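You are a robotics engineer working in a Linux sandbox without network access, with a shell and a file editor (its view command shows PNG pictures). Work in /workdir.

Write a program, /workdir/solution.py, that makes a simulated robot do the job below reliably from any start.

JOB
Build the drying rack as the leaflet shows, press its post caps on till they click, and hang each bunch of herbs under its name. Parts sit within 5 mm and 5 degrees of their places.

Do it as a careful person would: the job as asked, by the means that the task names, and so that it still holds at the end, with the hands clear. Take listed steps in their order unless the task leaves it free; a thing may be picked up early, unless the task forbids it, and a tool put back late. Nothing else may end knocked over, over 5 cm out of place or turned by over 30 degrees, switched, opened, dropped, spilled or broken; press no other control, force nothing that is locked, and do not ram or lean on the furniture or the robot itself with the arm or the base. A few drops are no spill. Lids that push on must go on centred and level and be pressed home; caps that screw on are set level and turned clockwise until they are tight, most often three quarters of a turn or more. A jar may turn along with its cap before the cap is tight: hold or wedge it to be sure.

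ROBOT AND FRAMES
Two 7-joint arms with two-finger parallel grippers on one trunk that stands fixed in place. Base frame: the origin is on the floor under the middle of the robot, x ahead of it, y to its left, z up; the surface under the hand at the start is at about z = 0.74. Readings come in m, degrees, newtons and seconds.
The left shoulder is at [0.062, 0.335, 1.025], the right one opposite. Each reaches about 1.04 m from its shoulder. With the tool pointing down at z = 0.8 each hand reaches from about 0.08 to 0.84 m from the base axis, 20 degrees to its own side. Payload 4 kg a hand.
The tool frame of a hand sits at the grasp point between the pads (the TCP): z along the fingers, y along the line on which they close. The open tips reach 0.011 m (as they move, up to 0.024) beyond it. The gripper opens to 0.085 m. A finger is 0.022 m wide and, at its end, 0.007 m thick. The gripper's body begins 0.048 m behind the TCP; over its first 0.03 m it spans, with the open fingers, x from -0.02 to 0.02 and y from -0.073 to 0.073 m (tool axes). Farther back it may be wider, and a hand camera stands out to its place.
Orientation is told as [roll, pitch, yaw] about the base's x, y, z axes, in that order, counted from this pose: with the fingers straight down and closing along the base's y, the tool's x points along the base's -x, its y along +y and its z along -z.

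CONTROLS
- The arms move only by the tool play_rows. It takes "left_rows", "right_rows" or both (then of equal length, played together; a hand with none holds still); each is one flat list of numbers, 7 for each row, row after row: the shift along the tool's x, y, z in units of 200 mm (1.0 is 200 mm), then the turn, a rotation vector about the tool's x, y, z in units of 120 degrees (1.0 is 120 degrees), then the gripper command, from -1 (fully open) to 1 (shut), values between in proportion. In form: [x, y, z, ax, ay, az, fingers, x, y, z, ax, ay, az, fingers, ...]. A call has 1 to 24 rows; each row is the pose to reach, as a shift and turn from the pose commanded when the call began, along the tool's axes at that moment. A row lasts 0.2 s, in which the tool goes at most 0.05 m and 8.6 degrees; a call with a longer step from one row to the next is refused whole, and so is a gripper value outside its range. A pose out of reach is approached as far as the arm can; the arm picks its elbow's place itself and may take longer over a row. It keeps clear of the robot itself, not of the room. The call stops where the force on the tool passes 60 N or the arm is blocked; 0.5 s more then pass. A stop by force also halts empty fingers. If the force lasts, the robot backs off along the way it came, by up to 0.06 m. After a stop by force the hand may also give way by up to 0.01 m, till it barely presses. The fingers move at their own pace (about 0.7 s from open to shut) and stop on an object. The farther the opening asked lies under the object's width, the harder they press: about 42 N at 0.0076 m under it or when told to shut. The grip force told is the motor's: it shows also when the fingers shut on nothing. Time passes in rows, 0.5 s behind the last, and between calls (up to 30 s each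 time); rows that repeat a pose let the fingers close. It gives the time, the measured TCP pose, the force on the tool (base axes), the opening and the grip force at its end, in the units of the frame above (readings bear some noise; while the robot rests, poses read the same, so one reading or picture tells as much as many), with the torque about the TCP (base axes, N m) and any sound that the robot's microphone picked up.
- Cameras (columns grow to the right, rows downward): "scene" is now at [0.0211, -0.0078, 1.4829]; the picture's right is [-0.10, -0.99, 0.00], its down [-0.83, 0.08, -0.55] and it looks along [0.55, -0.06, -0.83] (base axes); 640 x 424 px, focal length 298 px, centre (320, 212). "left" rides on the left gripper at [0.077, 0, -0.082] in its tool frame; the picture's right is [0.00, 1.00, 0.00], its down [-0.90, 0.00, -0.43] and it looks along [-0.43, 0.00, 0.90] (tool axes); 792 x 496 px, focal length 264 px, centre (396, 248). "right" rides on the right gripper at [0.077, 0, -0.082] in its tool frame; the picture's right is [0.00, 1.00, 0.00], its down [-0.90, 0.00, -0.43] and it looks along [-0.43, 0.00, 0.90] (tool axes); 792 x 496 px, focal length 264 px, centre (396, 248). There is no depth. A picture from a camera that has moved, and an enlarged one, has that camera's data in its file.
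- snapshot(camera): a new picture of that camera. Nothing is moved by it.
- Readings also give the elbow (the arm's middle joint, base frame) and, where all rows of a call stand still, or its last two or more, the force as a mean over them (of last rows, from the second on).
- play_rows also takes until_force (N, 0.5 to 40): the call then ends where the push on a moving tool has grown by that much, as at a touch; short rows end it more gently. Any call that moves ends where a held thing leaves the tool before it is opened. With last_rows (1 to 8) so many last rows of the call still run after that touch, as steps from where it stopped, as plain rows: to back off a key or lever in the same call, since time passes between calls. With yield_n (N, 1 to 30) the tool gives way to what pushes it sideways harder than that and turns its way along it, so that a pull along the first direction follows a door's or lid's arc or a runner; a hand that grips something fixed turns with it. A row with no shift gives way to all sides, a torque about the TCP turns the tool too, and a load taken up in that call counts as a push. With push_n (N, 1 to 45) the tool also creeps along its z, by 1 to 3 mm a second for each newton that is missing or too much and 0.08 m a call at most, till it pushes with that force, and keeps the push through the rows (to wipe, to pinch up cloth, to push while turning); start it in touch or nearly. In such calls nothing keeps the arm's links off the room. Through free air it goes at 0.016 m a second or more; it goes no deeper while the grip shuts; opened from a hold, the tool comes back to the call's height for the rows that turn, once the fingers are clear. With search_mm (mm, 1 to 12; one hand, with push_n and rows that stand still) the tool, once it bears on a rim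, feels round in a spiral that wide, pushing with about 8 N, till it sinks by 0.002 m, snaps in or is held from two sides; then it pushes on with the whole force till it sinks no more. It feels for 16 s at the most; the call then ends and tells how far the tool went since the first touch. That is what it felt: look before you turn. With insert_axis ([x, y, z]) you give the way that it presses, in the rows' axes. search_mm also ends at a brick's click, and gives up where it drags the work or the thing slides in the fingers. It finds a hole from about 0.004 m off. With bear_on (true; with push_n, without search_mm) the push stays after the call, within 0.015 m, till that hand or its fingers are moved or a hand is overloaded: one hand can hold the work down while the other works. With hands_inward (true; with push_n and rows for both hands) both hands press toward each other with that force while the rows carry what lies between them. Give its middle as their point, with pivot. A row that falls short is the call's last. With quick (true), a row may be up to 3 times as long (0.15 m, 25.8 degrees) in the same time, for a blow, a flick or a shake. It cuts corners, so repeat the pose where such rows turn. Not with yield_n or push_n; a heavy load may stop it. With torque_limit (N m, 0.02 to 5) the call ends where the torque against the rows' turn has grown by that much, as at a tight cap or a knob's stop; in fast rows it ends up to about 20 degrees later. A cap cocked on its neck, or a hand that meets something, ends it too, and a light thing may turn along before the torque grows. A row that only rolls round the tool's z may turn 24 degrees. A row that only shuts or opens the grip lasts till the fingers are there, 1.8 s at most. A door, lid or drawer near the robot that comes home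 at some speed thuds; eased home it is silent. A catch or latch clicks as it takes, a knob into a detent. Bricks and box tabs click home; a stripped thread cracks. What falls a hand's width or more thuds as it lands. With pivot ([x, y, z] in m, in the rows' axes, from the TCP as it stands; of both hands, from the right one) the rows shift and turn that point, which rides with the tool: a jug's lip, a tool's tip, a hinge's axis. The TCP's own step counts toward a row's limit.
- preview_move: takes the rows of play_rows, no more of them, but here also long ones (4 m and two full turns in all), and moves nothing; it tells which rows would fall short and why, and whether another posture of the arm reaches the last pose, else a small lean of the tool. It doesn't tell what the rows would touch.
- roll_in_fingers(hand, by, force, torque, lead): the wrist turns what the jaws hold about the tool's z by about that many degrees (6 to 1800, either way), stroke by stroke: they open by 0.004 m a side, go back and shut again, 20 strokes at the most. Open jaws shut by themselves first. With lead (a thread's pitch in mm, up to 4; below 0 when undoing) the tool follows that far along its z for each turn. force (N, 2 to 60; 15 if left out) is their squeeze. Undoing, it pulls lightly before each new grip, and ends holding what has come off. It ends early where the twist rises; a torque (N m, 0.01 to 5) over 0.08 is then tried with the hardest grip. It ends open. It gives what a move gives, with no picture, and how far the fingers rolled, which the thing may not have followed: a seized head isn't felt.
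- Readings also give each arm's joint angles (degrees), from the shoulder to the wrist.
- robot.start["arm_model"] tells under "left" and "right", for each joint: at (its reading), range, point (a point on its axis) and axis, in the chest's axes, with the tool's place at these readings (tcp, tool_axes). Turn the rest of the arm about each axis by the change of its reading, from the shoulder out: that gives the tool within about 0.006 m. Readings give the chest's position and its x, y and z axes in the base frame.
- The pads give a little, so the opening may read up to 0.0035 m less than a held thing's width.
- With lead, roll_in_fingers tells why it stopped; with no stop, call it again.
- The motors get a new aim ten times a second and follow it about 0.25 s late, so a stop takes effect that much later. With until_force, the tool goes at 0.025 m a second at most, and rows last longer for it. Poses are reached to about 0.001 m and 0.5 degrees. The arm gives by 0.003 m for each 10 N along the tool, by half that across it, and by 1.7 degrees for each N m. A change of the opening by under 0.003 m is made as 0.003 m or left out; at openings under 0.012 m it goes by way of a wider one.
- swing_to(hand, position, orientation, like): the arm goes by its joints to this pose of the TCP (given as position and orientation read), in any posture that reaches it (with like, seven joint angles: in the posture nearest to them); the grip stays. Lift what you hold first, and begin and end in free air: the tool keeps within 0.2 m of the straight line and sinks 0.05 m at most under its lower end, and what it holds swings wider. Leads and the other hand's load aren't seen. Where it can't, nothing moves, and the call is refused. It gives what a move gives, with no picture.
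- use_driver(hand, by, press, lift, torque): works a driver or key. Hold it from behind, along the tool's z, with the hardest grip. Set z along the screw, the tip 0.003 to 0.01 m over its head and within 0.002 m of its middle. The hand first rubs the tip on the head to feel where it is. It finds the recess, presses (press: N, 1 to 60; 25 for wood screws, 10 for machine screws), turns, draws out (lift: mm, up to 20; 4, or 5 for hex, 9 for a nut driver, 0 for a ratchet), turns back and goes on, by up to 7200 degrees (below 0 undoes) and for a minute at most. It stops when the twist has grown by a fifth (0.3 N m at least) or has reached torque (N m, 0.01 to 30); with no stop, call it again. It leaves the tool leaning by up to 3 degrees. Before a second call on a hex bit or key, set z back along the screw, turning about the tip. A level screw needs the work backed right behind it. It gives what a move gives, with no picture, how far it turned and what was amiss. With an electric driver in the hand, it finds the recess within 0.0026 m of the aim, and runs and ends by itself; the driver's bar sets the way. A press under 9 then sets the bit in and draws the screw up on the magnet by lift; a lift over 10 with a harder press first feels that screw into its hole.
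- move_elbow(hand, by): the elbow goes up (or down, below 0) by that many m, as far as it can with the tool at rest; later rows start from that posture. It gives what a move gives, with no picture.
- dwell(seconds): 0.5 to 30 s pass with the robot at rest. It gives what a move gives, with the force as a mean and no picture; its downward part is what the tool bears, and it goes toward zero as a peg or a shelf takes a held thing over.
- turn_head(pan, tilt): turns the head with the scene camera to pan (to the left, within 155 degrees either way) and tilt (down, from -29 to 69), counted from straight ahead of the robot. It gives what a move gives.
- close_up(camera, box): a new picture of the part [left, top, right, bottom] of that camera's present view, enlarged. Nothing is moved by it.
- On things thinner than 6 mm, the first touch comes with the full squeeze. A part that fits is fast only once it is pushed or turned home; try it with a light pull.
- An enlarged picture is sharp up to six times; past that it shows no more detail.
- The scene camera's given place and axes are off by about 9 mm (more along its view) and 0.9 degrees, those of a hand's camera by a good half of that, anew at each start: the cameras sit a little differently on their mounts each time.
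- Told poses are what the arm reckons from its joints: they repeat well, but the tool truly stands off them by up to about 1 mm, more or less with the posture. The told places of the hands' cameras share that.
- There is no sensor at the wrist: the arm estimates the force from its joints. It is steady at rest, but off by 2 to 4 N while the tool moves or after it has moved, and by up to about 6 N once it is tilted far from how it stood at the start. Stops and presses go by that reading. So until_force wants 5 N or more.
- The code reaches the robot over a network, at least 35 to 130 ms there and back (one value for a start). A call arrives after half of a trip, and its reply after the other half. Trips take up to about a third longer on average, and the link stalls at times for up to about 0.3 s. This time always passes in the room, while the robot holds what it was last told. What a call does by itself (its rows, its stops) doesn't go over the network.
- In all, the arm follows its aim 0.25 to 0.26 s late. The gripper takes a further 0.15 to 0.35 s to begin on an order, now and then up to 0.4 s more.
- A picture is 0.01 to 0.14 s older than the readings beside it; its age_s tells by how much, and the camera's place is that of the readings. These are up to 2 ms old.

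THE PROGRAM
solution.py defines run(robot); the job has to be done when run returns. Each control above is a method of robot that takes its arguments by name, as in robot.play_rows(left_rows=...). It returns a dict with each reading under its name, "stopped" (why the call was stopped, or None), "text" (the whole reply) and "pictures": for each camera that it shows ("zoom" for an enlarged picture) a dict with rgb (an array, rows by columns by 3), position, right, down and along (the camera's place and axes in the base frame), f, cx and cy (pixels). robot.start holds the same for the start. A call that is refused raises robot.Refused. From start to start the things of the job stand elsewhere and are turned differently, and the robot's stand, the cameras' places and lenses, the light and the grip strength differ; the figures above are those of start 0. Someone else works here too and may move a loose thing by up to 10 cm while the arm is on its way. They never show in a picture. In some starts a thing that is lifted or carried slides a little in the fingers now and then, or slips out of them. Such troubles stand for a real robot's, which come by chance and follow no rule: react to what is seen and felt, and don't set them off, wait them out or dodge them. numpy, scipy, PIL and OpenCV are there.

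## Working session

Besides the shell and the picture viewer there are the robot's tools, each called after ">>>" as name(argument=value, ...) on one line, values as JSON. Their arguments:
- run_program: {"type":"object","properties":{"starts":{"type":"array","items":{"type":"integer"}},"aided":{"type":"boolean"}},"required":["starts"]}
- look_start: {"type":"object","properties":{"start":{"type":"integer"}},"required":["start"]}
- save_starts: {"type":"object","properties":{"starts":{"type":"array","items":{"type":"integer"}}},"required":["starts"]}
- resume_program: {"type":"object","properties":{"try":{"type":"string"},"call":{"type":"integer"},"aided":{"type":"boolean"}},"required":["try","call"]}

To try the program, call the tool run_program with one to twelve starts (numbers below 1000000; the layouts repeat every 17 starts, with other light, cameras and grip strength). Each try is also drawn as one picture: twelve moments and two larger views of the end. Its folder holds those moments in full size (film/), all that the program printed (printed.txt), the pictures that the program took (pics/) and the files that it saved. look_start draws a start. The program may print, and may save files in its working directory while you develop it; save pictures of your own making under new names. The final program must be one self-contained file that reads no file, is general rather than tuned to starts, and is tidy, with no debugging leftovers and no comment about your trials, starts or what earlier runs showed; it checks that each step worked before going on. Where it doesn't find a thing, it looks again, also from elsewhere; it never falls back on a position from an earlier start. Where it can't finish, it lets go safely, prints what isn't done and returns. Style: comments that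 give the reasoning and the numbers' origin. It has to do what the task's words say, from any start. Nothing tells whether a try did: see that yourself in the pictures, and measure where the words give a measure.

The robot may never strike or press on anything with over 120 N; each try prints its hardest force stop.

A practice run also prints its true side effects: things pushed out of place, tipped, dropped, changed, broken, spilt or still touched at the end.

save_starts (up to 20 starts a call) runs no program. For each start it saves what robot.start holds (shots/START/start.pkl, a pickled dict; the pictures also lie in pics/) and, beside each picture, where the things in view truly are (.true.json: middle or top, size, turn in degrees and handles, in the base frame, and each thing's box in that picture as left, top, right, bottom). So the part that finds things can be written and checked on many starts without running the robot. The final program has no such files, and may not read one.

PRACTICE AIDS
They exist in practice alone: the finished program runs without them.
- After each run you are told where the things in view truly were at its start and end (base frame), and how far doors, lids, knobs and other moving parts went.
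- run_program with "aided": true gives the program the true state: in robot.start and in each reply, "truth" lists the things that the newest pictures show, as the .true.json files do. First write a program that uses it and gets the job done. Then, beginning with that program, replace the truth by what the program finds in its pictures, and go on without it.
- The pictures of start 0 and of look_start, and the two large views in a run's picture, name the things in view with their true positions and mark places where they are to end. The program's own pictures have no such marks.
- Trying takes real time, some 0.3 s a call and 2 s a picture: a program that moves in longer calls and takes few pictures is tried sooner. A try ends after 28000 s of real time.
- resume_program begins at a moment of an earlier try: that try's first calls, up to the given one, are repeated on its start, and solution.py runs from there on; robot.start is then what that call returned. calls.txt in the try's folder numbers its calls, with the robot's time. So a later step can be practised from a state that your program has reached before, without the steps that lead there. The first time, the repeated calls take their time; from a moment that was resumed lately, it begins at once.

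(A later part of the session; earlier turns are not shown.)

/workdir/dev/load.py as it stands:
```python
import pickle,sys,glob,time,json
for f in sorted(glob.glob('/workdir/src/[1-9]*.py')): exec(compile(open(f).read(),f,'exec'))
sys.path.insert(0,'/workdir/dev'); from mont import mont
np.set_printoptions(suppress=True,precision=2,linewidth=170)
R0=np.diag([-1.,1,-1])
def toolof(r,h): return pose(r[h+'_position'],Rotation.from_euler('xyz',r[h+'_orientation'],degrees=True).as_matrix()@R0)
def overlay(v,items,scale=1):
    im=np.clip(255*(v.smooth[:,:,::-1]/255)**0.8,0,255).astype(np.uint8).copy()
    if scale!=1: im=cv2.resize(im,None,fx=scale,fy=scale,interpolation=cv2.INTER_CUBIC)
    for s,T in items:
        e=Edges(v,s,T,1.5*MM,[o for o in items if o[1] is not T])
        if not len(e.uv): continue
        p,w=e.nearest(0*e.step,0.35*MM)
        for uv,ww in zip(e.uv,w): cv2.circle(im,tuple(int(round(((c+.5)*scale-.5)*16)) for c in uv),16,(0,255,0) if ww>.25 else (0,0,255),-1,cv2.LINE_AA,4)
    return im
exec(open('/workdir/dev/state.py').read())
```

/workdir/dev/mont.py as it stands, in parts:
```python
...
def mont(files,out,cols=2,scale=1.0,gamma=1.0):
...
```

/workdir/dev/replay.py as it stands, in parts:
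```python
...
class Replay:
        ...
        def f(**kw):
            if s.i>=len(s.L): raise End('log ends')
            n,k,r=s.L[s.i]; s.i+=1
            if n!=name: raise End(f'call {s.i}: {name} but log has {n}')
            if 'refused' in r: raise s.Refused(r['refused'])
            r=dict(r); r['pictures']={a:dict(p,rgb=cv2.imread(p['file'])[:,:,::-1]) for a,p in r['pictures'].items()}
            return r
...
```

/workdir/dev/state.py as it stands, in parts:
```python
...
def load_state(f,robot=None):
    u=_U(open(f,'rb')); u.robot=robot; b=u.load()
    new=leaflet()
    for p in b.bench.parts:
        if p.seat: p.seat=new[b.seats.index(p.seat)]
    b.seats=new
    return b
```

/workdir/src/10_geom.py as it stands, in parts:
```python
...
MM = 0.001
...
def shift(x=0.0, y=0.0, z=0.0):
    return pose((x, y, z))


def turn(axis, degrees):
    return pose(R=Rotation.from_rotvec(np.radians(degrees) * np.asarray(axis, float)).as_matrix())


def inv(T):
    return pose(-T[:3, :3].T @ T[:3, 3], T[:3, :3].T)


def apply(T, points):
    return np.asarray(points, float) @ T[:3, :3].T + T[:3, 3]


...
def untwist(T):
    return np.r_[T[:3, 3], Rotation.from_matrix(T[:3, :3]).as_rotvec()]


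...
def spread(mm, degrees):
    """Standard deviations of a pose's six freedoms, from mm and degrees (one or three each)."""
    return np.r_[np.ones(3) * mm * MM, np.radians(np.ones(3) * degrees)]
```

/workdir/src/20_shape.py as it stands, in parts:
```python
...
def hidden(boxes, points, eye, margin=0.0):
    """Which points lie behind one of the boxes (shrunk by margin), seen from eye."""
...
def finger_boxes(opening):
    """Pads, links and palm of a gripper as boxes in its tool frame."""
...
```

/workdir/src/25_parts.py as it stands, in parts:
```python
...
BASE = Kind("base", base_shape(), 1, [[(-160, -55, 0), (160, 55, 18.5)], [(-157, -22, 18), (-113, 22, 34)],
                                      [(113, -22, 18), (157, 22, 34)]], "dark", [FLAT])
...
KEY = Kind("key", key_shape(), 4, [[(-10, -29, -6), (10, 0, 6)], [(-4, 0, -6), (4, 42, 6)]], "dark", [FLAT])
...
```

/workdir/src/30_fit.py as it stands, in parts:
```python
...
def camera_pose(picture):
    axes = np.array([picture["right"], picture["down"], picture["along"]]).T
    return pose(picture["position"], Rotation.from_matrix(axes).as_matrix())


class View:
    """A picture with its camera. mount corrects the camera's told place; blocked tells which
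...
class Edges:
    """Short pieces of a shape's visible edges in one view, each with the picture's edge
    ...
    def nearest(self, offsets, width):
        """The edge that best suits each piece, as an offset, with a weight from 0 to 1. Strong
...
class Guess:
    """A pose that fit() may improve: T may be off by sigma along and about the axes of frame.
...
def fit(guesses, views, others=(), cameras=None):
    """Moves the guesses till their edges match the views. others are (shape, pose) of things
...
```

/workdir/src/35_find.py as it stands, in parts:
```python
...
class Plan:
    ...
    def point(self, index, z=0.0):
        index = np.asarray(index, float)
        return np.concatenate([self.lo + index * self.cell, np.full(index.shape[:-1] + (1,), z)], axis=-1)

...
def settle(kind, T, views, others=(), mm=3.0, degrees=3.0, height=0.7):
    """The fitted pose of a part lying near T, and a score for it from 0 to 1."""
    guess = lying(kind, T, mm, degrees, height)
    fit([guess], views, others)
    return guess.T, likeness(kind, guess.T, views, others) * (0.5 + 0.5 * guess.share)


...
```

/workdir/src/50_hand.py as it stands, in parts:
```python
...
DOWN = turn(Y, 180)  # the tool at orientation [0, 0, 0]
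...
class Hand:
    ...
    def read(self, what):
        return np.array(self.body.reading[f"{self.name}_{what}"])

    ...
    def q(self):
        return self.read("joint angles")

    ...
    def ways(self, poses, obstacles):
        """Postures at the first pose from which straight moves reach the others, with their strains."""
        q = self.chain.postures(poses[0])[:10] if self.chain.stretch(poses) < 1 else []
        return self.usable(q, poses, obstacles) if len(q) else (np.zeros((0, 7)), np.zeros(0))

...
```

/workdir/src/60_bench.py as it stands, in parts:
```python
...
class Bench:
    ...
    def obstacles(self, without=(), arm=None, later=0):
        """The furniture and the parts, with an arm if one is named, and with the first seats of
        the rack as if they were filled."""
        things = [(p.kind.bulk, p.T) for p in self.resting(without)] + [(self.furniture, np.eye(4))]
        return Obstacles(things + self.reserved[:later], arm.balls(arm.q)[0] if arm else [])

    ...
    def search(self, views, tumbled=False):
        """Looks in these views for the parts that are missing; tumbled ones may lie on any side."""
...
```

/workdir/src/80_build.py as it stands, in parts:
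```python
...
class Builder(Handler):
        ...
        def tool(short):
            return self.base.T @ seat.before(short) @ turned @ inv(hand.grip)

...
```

View /tmp/m.png

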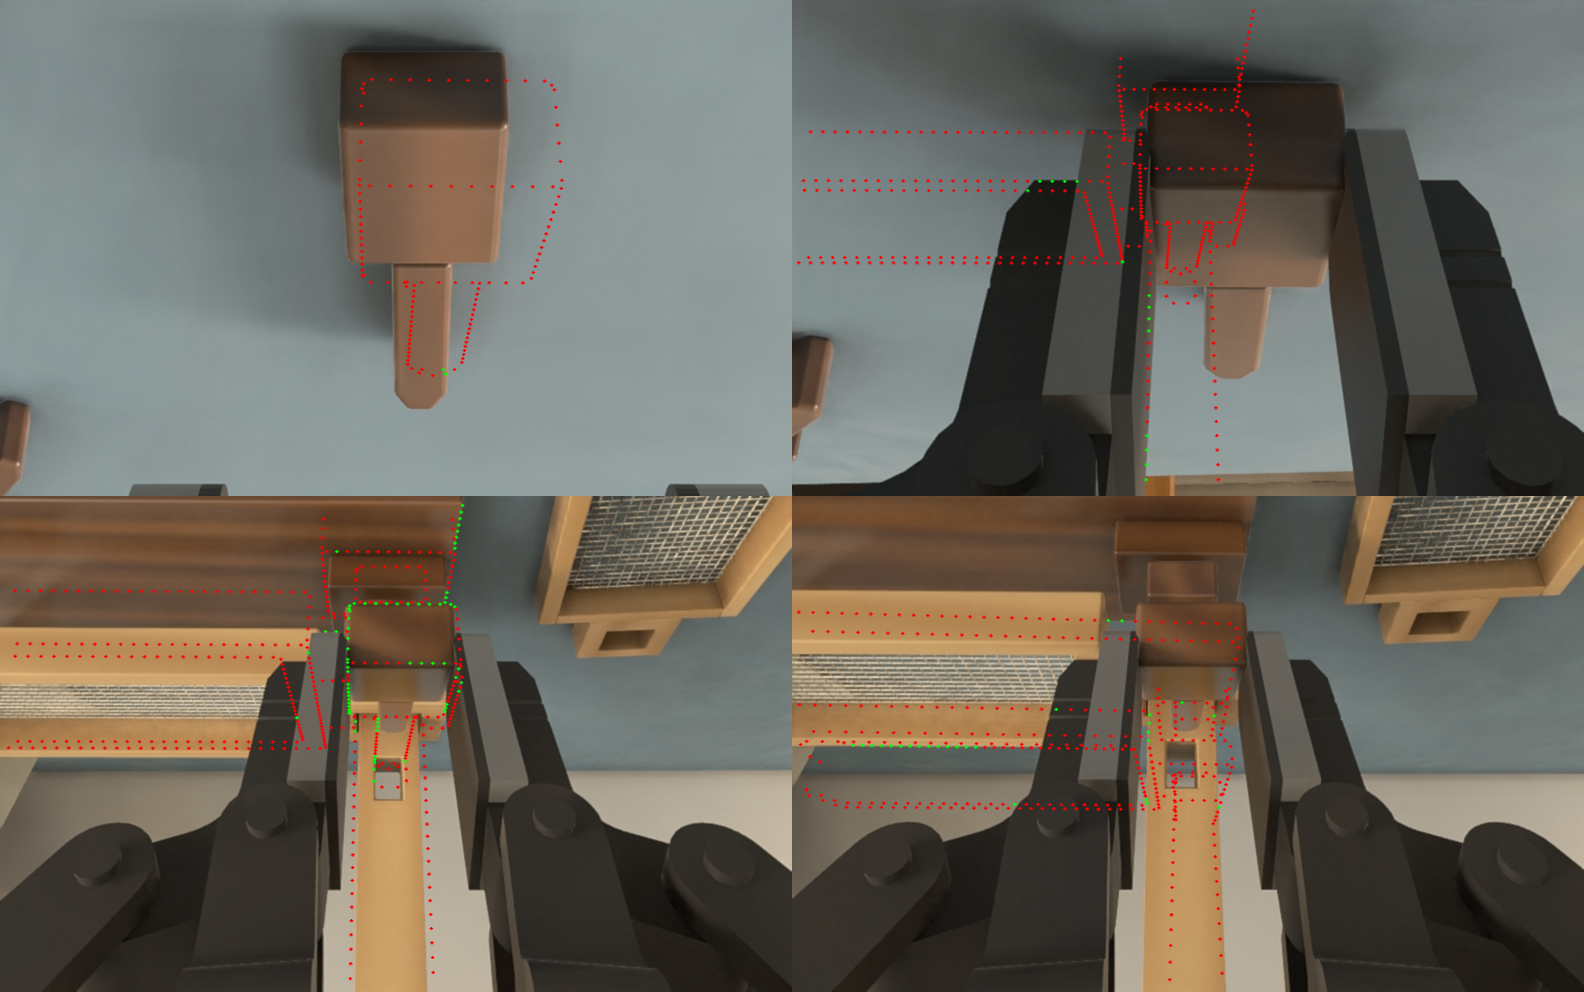

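```bash
cd /workdir; cat >> dev/replay.py <<'E'
def pictures_of(d):
    """call number -> picture (with rgb), also for resumed runs"""
    start,L=pickle.load(open(d+'/log.pkl','rb'))
    files=sorted(glob.glob(d+'/pics/*.png')); n=sum(len(r.get('pictures',{})) for _,_,r in L); files=files[len(files)-n:]
    base=min(int(f.split('_')[-1][:-4]) for f in glob.glob(d+'/state_*.pkl')) if not os.path.exists(d+'/pics/000_scene.png') else 0
    pics={}; i=0
    for k,(n,kw,r) in enumerate(L):
        for p in r.get('pictures',{}).values():
            p['file']=files[i]; p['camera']=kw.get('camera'); pics[k+base+1]=p; i+=1
    return pics
def view_of(b,p):
    p['rgb']=cv2.imread(p['file'])[:,:,::-1]
    cam=b.body.scene if p['camera']=='scene' else b.hands[p['camera']=='right'].camera
    v=View(cam,p,cam.mount); v.tool=camera_pose(p)@inv(cam.told); return v
E
cat > dev/t_k2.py <<'E'
exec(open('/workdir/dev/replay.py').read())
b=load_state('runs/013_start0/state_222.pkl'); pics=pictures_of('runs/013_start0')
h=b.hands[1]; ims=[]
for c in (205,209,211,219):
    v=view_of(b,pics[c]); tool=v.tool
    print(pics[c]['file'], (tool@h.grip)[:3,3]/MM, apply(inv(b.base.T)@tool@h.grip,(0,.042,0))/MM)
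    items=[(KEY.shape,tool@h.grip)]+[(q.kind.shape,q.T) for q in b.bench.parts if q.kind is BASE or (q.seat and q.seat.name!='the upper left key')]
    ims.append(overlay(v,items))
mont(ims,'/tmp/m.png',2)
E
python3 dev/t_k2.py
```

```text
runs/013_start0/pics/242_zoom.png [ 471.23 -580.72  746.07] [ 510.9  -167.98    3.64]
runs/013_start0/pics/246_zoom.png [518.17  69.82 839.8 ] [-134.    -47.99   99.  ]
runs/013_start0/pics/248_zoom.png [544.06  69.61 838.41] [-134.25  -22.1    96.9 ]
runs/013_start0/pics/257_right.png [601.19  69.7  839.8 ] [-136.06   35.03   98.7 ]
```

View /tmp/m.png

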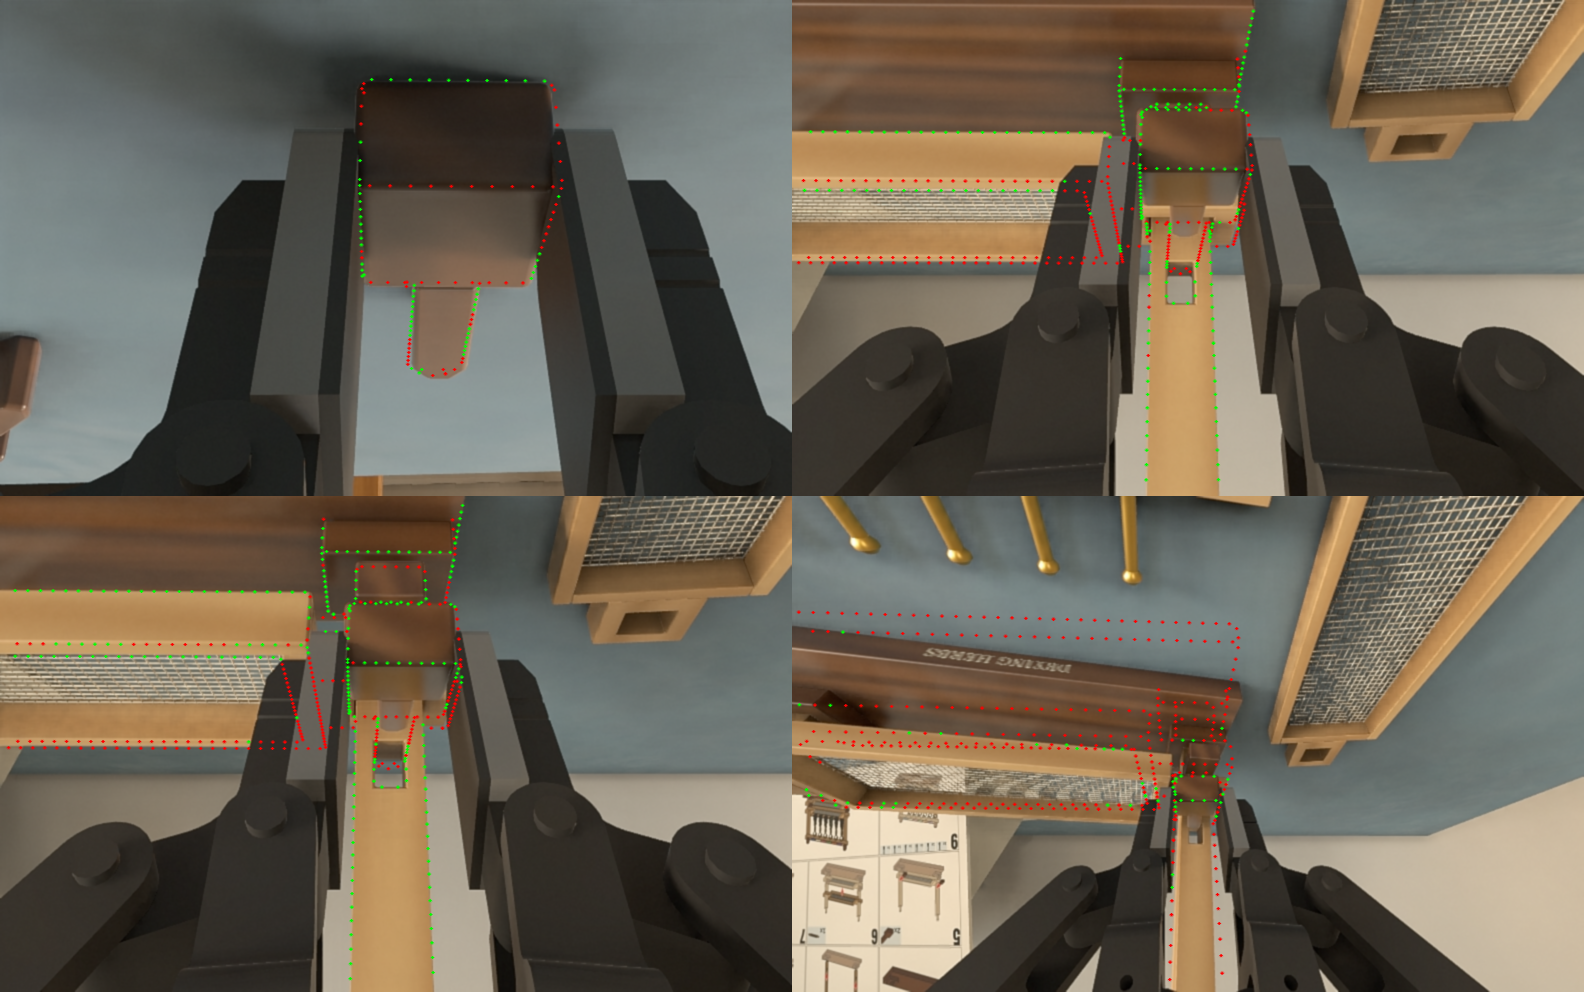

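```bash
cd /workdir; cat src/20_shape.py | sed -n 60,125p; cat > dev/t_k3.py <<'E'
exec(open('/workdir/dev/replay.py').read())
b=load_state('runs/013_start0/state_222.pkl'); b0=load_state('runs/013_start0/state_196.pkl'); pics=pictures_of('runs/013_start0')
h=b.hands[1]; ims=[]
# grip at pick-up
v=view_of(b,pics[205]); T,s=settle(KEY,v.tool@h.grip,[v],[],2.0,5.0); grip=inv(v.tool)@T; print(s)
fb=finger_boxes(0.0201)
for c in (209,211):
    v=view_of(b,pics[c]); tool=v.tool; into=inv(tool)
    v.blocked=lambda p,e: hidden(fb,apply(into,p),apply(into,e))
    pads=tool@shift(z=0.015); res=[]
    for sl,tu,a in [(4,6,0)]+[(2,2.5,a) for a in range(-20,21,5)]:
        t=time.time()
        g=Guess(KEY.shape,pads@turn(Y,a)@inv(pads)@tool@grip,spread((sl,0.6,sl),(0.7,tu,0.7)),pads)
        fit([g],[copy.copy(v)])
        e=Edges(v,KEY.shape,g.T,1.5*MM); w=e.nearest(0*e.step,0.35*MM)[1]
        print(c,a,round(g.share,2),len(w),round(np.sum(w-0.3),1),untwist(inv(pads)@g.T@inv(tool@grip)@pads)/spread(1,1),round(time.time()-t,2)); res.append((np.sum(w-0.3),g.T))
    ims.append(overlay(v,[(KEY.shape,max(res,key=lambda r:r[0])[1])])[60:330,280:500])
mont(ims,'/tmp/m.png',2,3)
E
python3 dev/t_k3.py
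```

```text
    def done(self):
        self.boxes = np.array(self.boxes).reshape(-1, 2, 3)
        self.lines = np.array(self.lines, float).reshape(-1, 4, 3)
        self.rods = np.array(self.rods).reshape(-1, 8)
        return self

    @staticmethod
    def joined(pieces):
        """One shape of several (shape, pose), none of them turned but by right angles."""
        s = Shape()
        for shape, T in pieces:
            s.boxes += list(np.sort(apply(T, shape.boxes), axis=1))
            s.lines += list(np.concatenate([apply(T, shape.lines[:, :2]), shape.lines[:, 2:] @ T[:3, :3].T], axis=1))
            s.rods += list(np.hstack([apply(T, shape.rods[:, :3]), apply(T, shape.rods[:, 3:6]), shape.rods[:, 6:]]))
        return s.done()

    def edges(self, eye):
        """Both ends of every edge as seen from eye, in the part's frame."""
        a, b, n1, n2 = self.lines.transpose(1, 0, 2)
        # An eased edge shows where its rounding is grazed by the view, or else at its middle.
        across = unit(np.cross(b - a, eye - a))
        across *= np.sign(np.sum(across * (n1 + n2), 1, keepdims=True))
        outline = np.sum(n1 * (eye - a), 1) * np.sum(n2 * (eye - a), 1) < 0
        inward = self.BEVEL * (np.where(outline[:, None], across, unit(n1 + n2)) - n1 - n2)
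        p, q, rp, rq = self.rods[:, :3], self.rods[:, 3:6], self.rods[:, 6:7], self.rods[:, 7:]
        side = unit(np.cross(q - p, eye - p))
        return (np.vstack([a + inward, p + rp * side, p - rp * side]),
                np.vstack([b + inward, q + rq * side, q - rq * side]))


def hidden(boxes, points, eye, margin=0.0):
    """Which points lie behind one of the boxes (shrunk by margin), seen from eye."""
    if not len(boxes):
        return np.zeros(len(points), bool)
    if len(boxes) > 4:  # most rays miss the box around them all
        near = hidden(np.array([[boxes.min((0, 1)), boxes.max((0, 1))]]), points, eye)
        near[near] = np.any([hidden(boxes[i:i + 4], points[near], eye, margin) for i in range(0, len(boxes), 4)], axis=0)
        return near
    ray = eye - points
    ray = np.where(np.abs(ray) < 1e-9, 1e-9, ray)[:, None]
    t0 = (boxes[None, :, 0] + margin - points[:, None]) / ray
    t1 = (boxes[None, :, 1] - margin - points[:, None]) / ray
    enter, leave = np.minimum(t0, t1).max(2), np.maximum(t0, t1).min(2)
    return ((enter < leave) & (leave > 0) & (enter < 1)).any(1)


def tip_reach(opening):
    """How far the finger tips stand beyond the TCP: they swing forward as they close, on
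    links of 57 mm, from 11 mm when open to 24 mm."""
    return np.sqrt(0.057 ** 2 - (opening / 2 - 0.006) ** 2) - 0.0328


def finger_boxes(opening):
    """Pads, links and palm of a gripper as boxes in its tool frame."""
    y, z = opening / 2, tip_reach(opening)
    boxes = [[(-0.038, -0.045, -0.16), (0.038, 0.045, -0.075)], [(-0.02, -0.045, -0.08), (0.02, 0.045, -0.048)]]
    for s in (-1, 1):
        boxes += [[(-0.0115, s * y, z - 0.038), (0.0115, s * (y + 0.008), z + 0.0005)],
                  [(-0.0145, s * (y + 0.001), z - 0.055), (0.0145, s * (y + 0.027), z - 0.036)],
                  [(-0.02, s * y * 0.5, -0.08), (0.02, s * (y * 0.6 + 0.048), z - 0.048)]]
    return np.sort(np.array(boxes), axis=1)


0.8982750356437627
209 0 0.69 77 11.8 [ 0.89  0.09 -0.4  -0.49  2.82 -0.98] 0.01
209 -20 0.38 100 -1.8 [ -0.37   0.43  -2.08   0.58 -22.68   0.31] 0.01
209 -15 0.5 100 2.7 [  1.49   0.41   0.92   0.45 -15.58   0.8 ] 0.01
209 -10 0.42 102 3.5 [ 1.55 -0.15 -0.58  0.4  -7.1   0.63] 0.01
209 -5 0.46 94 3.5 [ 1.14  0.48  0.05  0.4  -7.26  0.77] 0.01
209 0 0.73 72 11.9 [ 0.61  0.12 -0.69 -0.43  3.33 -0.96] 0.01
209 5 0.98 43 17.3 [ 0.39 -0.13  0.33 -0.11  8.58 -0.09] 0.01
209 10 0.98 43 17.4 [ 0.42 -0.13  0.27 -0.1   8.62 -0.1 ] 0.01
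209 15 0.98 43 17.5 [ 0.5  -0.13  0.16 -0.08  8.68 -0.09] 0.01
209 20 0.69 39 7.5 [-0.76 -0.14  3.21 -0.03 18.18  0.04] 0.01
211 0 0.45 99 6.4 [-1.27 -0.42  0.86  0.16 -3.34  0.19] 0.01
211 -20 0.36 100 -3.8 [ -1.26   0.37  -0.59   0.58 -18.58   0.48] 0.01
211 -15 0.49 95 3.6 [-1.55  0.36  0.5   0.8  -9.89  0.97] 0.01
211 -10 0.53 100 3.3 [ 0.71 -0.24 -0.17  0.25 -4.86  0.35] 0.01
211 -5 0.48 97 4.6 [ 0.44 -0.26 -1.34  0.45 -3.09  0.71] 0.01
211 0 0.5 80 3.5 [ 0.64 -0.02 -0.86 -0.03  2.34 -0.26] 0.01
211 5 0.67 55 7.2 [-0.07  0.16  0.57 -0.07  6.26 -0.5 ] 0.01
211 10 0.84 43 14.7 [ 0.06 -0.12  0.71 -0.09  8.55 -0.16] 0.01
211 15 0.86 43 14.4 [ 0.13 -0.12  0.63 -0.05  8.61 -0.17] 0.01
211 20 0.79 42 10.8 [ 2.12  0.1   0.58 -0.06 22.63  0.09] 0.01
```

View /tmp/m.png

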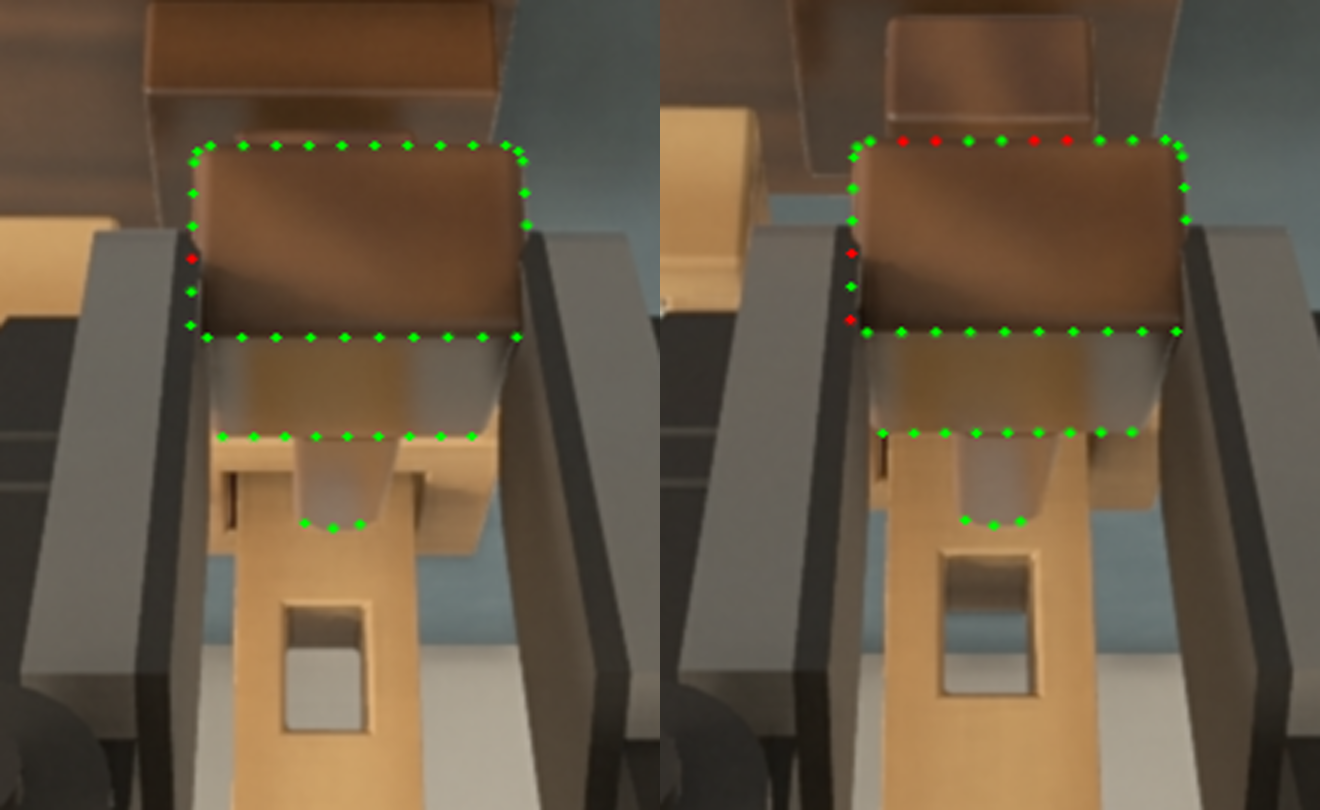

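```bash
cd /workdir; python3 - <<'E'
import pickle,glob,re
seen=set()
for f in glob.glob('runs/*/log.pkl'):
    try: start,L=pickle.load(open(f,'rb'))
    except Exception as e: continue
    for x in L:
        r=x[-1]
        if not isinstance(r,dict): continue
        for k in r:
            if k not in seen: seen.add(k)
        t=r.get('text','')
        if re.search('thud|click|sound|hear',t,re.I): print(f,re.findall(r'.{0,60}(?:thud|click|sound|hear).{0,80}',t,re.I)[:2])
print(seen)
start,L=pickle.load(open('runs/013_start0/log.pkl','rb'))
print(L[75][2]['text'])
E
cat > dev/t_park.py <<'E'
exec(open('/workdir/dev/replay.py').read())
b=load_state('runs/013_start0/state_222.pkl')
print(b.bench.furniture[:5].round(2).tolist(), b.bench.plan.point(np.argwhere(b.bench.top)).min(0), b.bench.plan.point(np.argwhere(b.bench.top)).max(0))
for h in b.hands:
  for x,y,a in ((0.32,0.52,45),(0.1,0.75,80),(0.15,0.78,70),(0.0,0.75,90),(0.6,0.75,45)):
    T=shift(x,y*h.side,1.08)@turn(Z,180+a*h.side)@DOWN
    t=time.time(); q,s=h.ways([T],b.bench.obstacles()); print(h.name,x,y,s[:2],q[:1],round(time.time()-t,3))
E
python3 dev/t_park.py; sed -n 150,226p src/35_find.py
```

```text
{'2.12 times; it has an f, cx and cy of its own', 'right_mean force', 'stopped', '4.20 times; it has an f, cx and cy of its own', '4.21 times; it has an f, cx and cy of its own', '4.08 times; it has an f, cx and cy of its own', 'left_mean force', 'left_finger_force', 'right_wrist_torque', '3.62 times; it has an f, cx and cy of its own', 'right_elbow', 'head pan, tilt', '5.90 times; it has an f, cx and cy of its own', 'chest position', 'right_joint angles', '4.03 times; it has an f, cx and cy of its own', '1.97 times; it has an f, cx and cy of its own', 'time', '3.66 times; it has an f, cx and cy of its own',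 'right_wrist_force', 'right_orientation', '5.84 times; it has an f, cx and cy of its own', 'right_position', "right joints allow a turn about the tool's z of", '2.44 times; it has an f, cx and cy of its own', '3.28 times; it has an f, cx and cy of its own', '3.63 times; it has an f, cx and cy of its own', 'taken', '2.99 times; it has an f, cx and cy of its own', 'text', 'stopped in row 8 (right hand)', '1.96 times; it has an f, cx and cy of its own', '4.16 times; it has an f, cx and cy of its own', 'left_wrist_torque', 'chest axes', '3.48 times; it has an f, cx and cy of its own', '4.12 times; it has an f, cx and cy of its own', "left joints allow a turn about the tool's z of", '6.00 times; it has an f, cx and cy of its own', '4.38 times; it has an f, cx and cy of its own', 'right_width', '4.19 times; it has an f, cx and cy of its own', 'left_joint angles', 'left_elbow', '3.65 times; it has an f, cx and cy of its own', 'left_width', '4.00 times; it has an f, cx and cy of its own', '3.35 times; it has an f, cx and cy of its own', 'stopped in row 11 (right hand)', '2.43 times; it has an f, cx and cy of its own', 'left_orientation', '3.58 times; it has an f, cx and cy of its own', 'pictures', 'left_wrist_force', 'left_position', 'right_finger_force', 'left hand would fall short'}
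time: 396.2
left_position: [0.3201, 0.5202, 1.0796]
left_orientation: [0.1, -0.1, -135.2]
left_wrist_force: [1.0, 1.0, -1.5]
left_wrist_torque: [-0.11, 0.08, 0.02]
left_width: 0.018
left_finger_force: 0.1
left_joint angles: [-42.5, 2.0, -6.2, 98.3, 0.1, 79.7, -8.6]
left_elbow: [0.0669, 0.3429, 1.4449]
right_position: [0.5714, 0.0686, 0.863]
right_orientation: [0.2, -29.6, 0.7]
right_wrist_force: [-3.2, 2.0, 2.1]
right_wrist_torque: [0.06, 0.18, 0.04]
right_width: 0.0201
right_finger_force: 41.8
right_joint angles: [39.2, 44.7, -14.7, 85.1, 51.8, 41.4, 95.6]
right_elbow: [0.2919, -0.1479, 1.3249]
right joints allow a turn about the tool's z of: [350.0, -90.0]
chest position: [-0.0003, 0.0002, 1.0249]
chest axes: [[1.0, 0.0, 0.0001], [0.0, 1.0, -0.0001], [-0.0001, 0.0001, 1.0]]
head pan, tilt: [-0.1, 50.0]
[[[-0.2, -0.42, 0.0], [0.13, 0.42, 0.89]], [[-0.1, -0.08, 0.0], [0.08, 0.08, 1.6]], [[0.3, -2.0, 0.0], [2.0, 2.0, 0.73]], [[0.99, -2.0, 0.0], [2.0, 2.0, 2.0]], [[0.79, -2.0, 0.74], [1.09, -0.56, 1.0]]] [ 0.3  -0.61  0.  ] [0.99 0.55 0.  ]
left 0.32 0.52 [0.   0.02] [[-37.69   1.79  -1.35  98.47   0.05  79.75  -8.68]] 0.013
left 0.1 0.75 [0.   0.02] [[-88.67  15.4   -5.34  82.23   1.44  82.44   3.32]] 0.012
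left 0.15 0.78 [0.01 0.04] [[-77.43  20.26   2.14  75.23  -0.74  84.53   9.5 ]] 0.013
left 0.0 0.75 [0.   0.06] [[-96.99  15.47   1.79  82.    -0.48  82.54   8.77]] 0.013
left 0.6 0.75 [] [] 0.001
right 0.32 0.52 [0.   0.02] [[-35.18   1.73   1.23  98.52  -0.04  79.75  -8.58]] 0.012
right 0.1 0.75 [0.   0.02] [[-88.74  15.42  -5.5   82.21   1.47  82.44   3.25]] 0.011
right 0.15 0.78 [0.01 0.04] [[-77.53  20.27   1.94  75.22  -0.67  84.53   9.42]] 0.012
right 0.0 0.75 [0.   0.06] [[-97.07  15.48   1.62  81.99  -0.43  82.54   8.69]] 0.014
right 0.6 0.75 [] [] 0.001


def stems(T, views):
    """How green a bunch at T is between its twine and its flowers."""
    return average(colours(views, patch(T, (-3, 3), (-3, 3), (-60, -42))), 0.0)[2]


def flowers(T, views):
    return average(colours(views, patch(T, (-9, 9), (-4, 4), (-100, -78))), 0.0)


def labels(T, views):
    return np.array([average(colours(views, patch(T, peg_x(i) + np.array([-15, 15]), (-6, 6), (RAIL_HEIGHT,) * 2)), 0.0)
                     for i in range(6)])


def settle(kind, T, views, others=(), mm=3.0, degrees=3.0, height=0.7):
    """The fitted pose of a part lying near T, and a score for it from 0 to 1."""
    guess = lying(kind, T, mm, degrees, height)
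    fit([guess], views, others)
    return guess.T, likeness(kind, guess.T, views, others) * (0.5 + 0.5 * guess.share)


def spot(kind, rests, views, plan, things, level, others, count):
    """The poses of up to count parts of a kind, the likeliest first. things is the map of what
    is still unexplained, and others are the (shape, pose) of the parts already known."""
    found = []
    for rest in rests:
        for place in candidates(kind, rest, plan, things, level, count + 2):
            # Plans hardly tell a post's foot from its top, or a cap's mouth from its dome.
            yaws = {POST: (0, 180), RAIL: (0, 180), CAP: range(0, 360, 45)}.get(kind, (0,))
            degrees = 1.5 if kind.length > 0.2 else 15 if kind is CAP else 5
            tries = [settle(kind, place @ turn(Z, yaw) @ rest, views, others, 3.0, degrees)[::-1] for yaw in yaws]
            found.append(max(tries, key=lambda t: t[0]))
    note(kind.name, np.array(sorted((f[0] for f in found), reverse=True)))  # dev
    distinct = []
    for score, T in sorted(found, key=lambda t: -t[0]):
        middle = apply(T, kind.middle)
        if score > LIKELY and all(np.linalg.norm(apply(U, kind.middle) - middle) > 0.02 for U in distinct):
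            distinct.append(T)
    return distinct[:count]


def reconcile(views, points):
    """For each hand's camera, the turn about its TCP that makes the views agree best on where
    among these points things lie. It is rough, but unlike edges it has no false rests."""
    cameras = list(dict.fromkeys(v.camera for v in views))
    seen = np.array([v.shows(points, 10) for v in views])
    blurred = [cv2.GaussianBlur(v.things, (0, 0), 2.5) for v in views]

    def turns(x):
        return {c: inv(c.on_tool) @ twist(np.r_[0, 0, 0, r]) @ c.on_tool for c, r in zip(cameras, x.reshape(-1, 3))}

    def mismatch(x):
        maps = np.array([v.at(b, v.project(points, v.T @ turns(x)[v.camera])[0]) for v, b in zip(views, blurred)])
        return (maps - (maps * seen).sum(0) / np.maximum(seen.sum(0), 1))[seen]

    x, step = np.zeros(3 * len(cameras)), np.radians(0.2)
    for _ in range(8):
        J = np.array([mismatch(x + e) - mismatch(x - e) for e in step * np.eye(len(x))]).T / (2 * step)
        x -= np.linalg.lstsq(J, mismatch(x), rcond=None)[0]
    return turns(x)


def calibrate_on_pads(view, tool, opening):
    """The shift of a hand's camera that lays the pads where it sees them. Its place is told to
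    about 3 mm across its view and 6 mm along it."""
    tries = [Guess(pad_shape(opening), pose(view.T[:3, 2] * depth * MM) @ tool, spread(3, 0), tool) for depth in (-12, -6, 0, 6, 12)]
    for pads in tries:
        fit([pads], [view])
    pads = max(tries, key=lambda g: g.share)
    pads.sigma = spread(1, 0) + 1e-6
    fit([pads], [view])
    note("pads", pads.share, (pads.T - tool)[:3, 3] / MM)  # dev
    return inv(view.T) @ tool @ inv(pads.T) @ view.T
```

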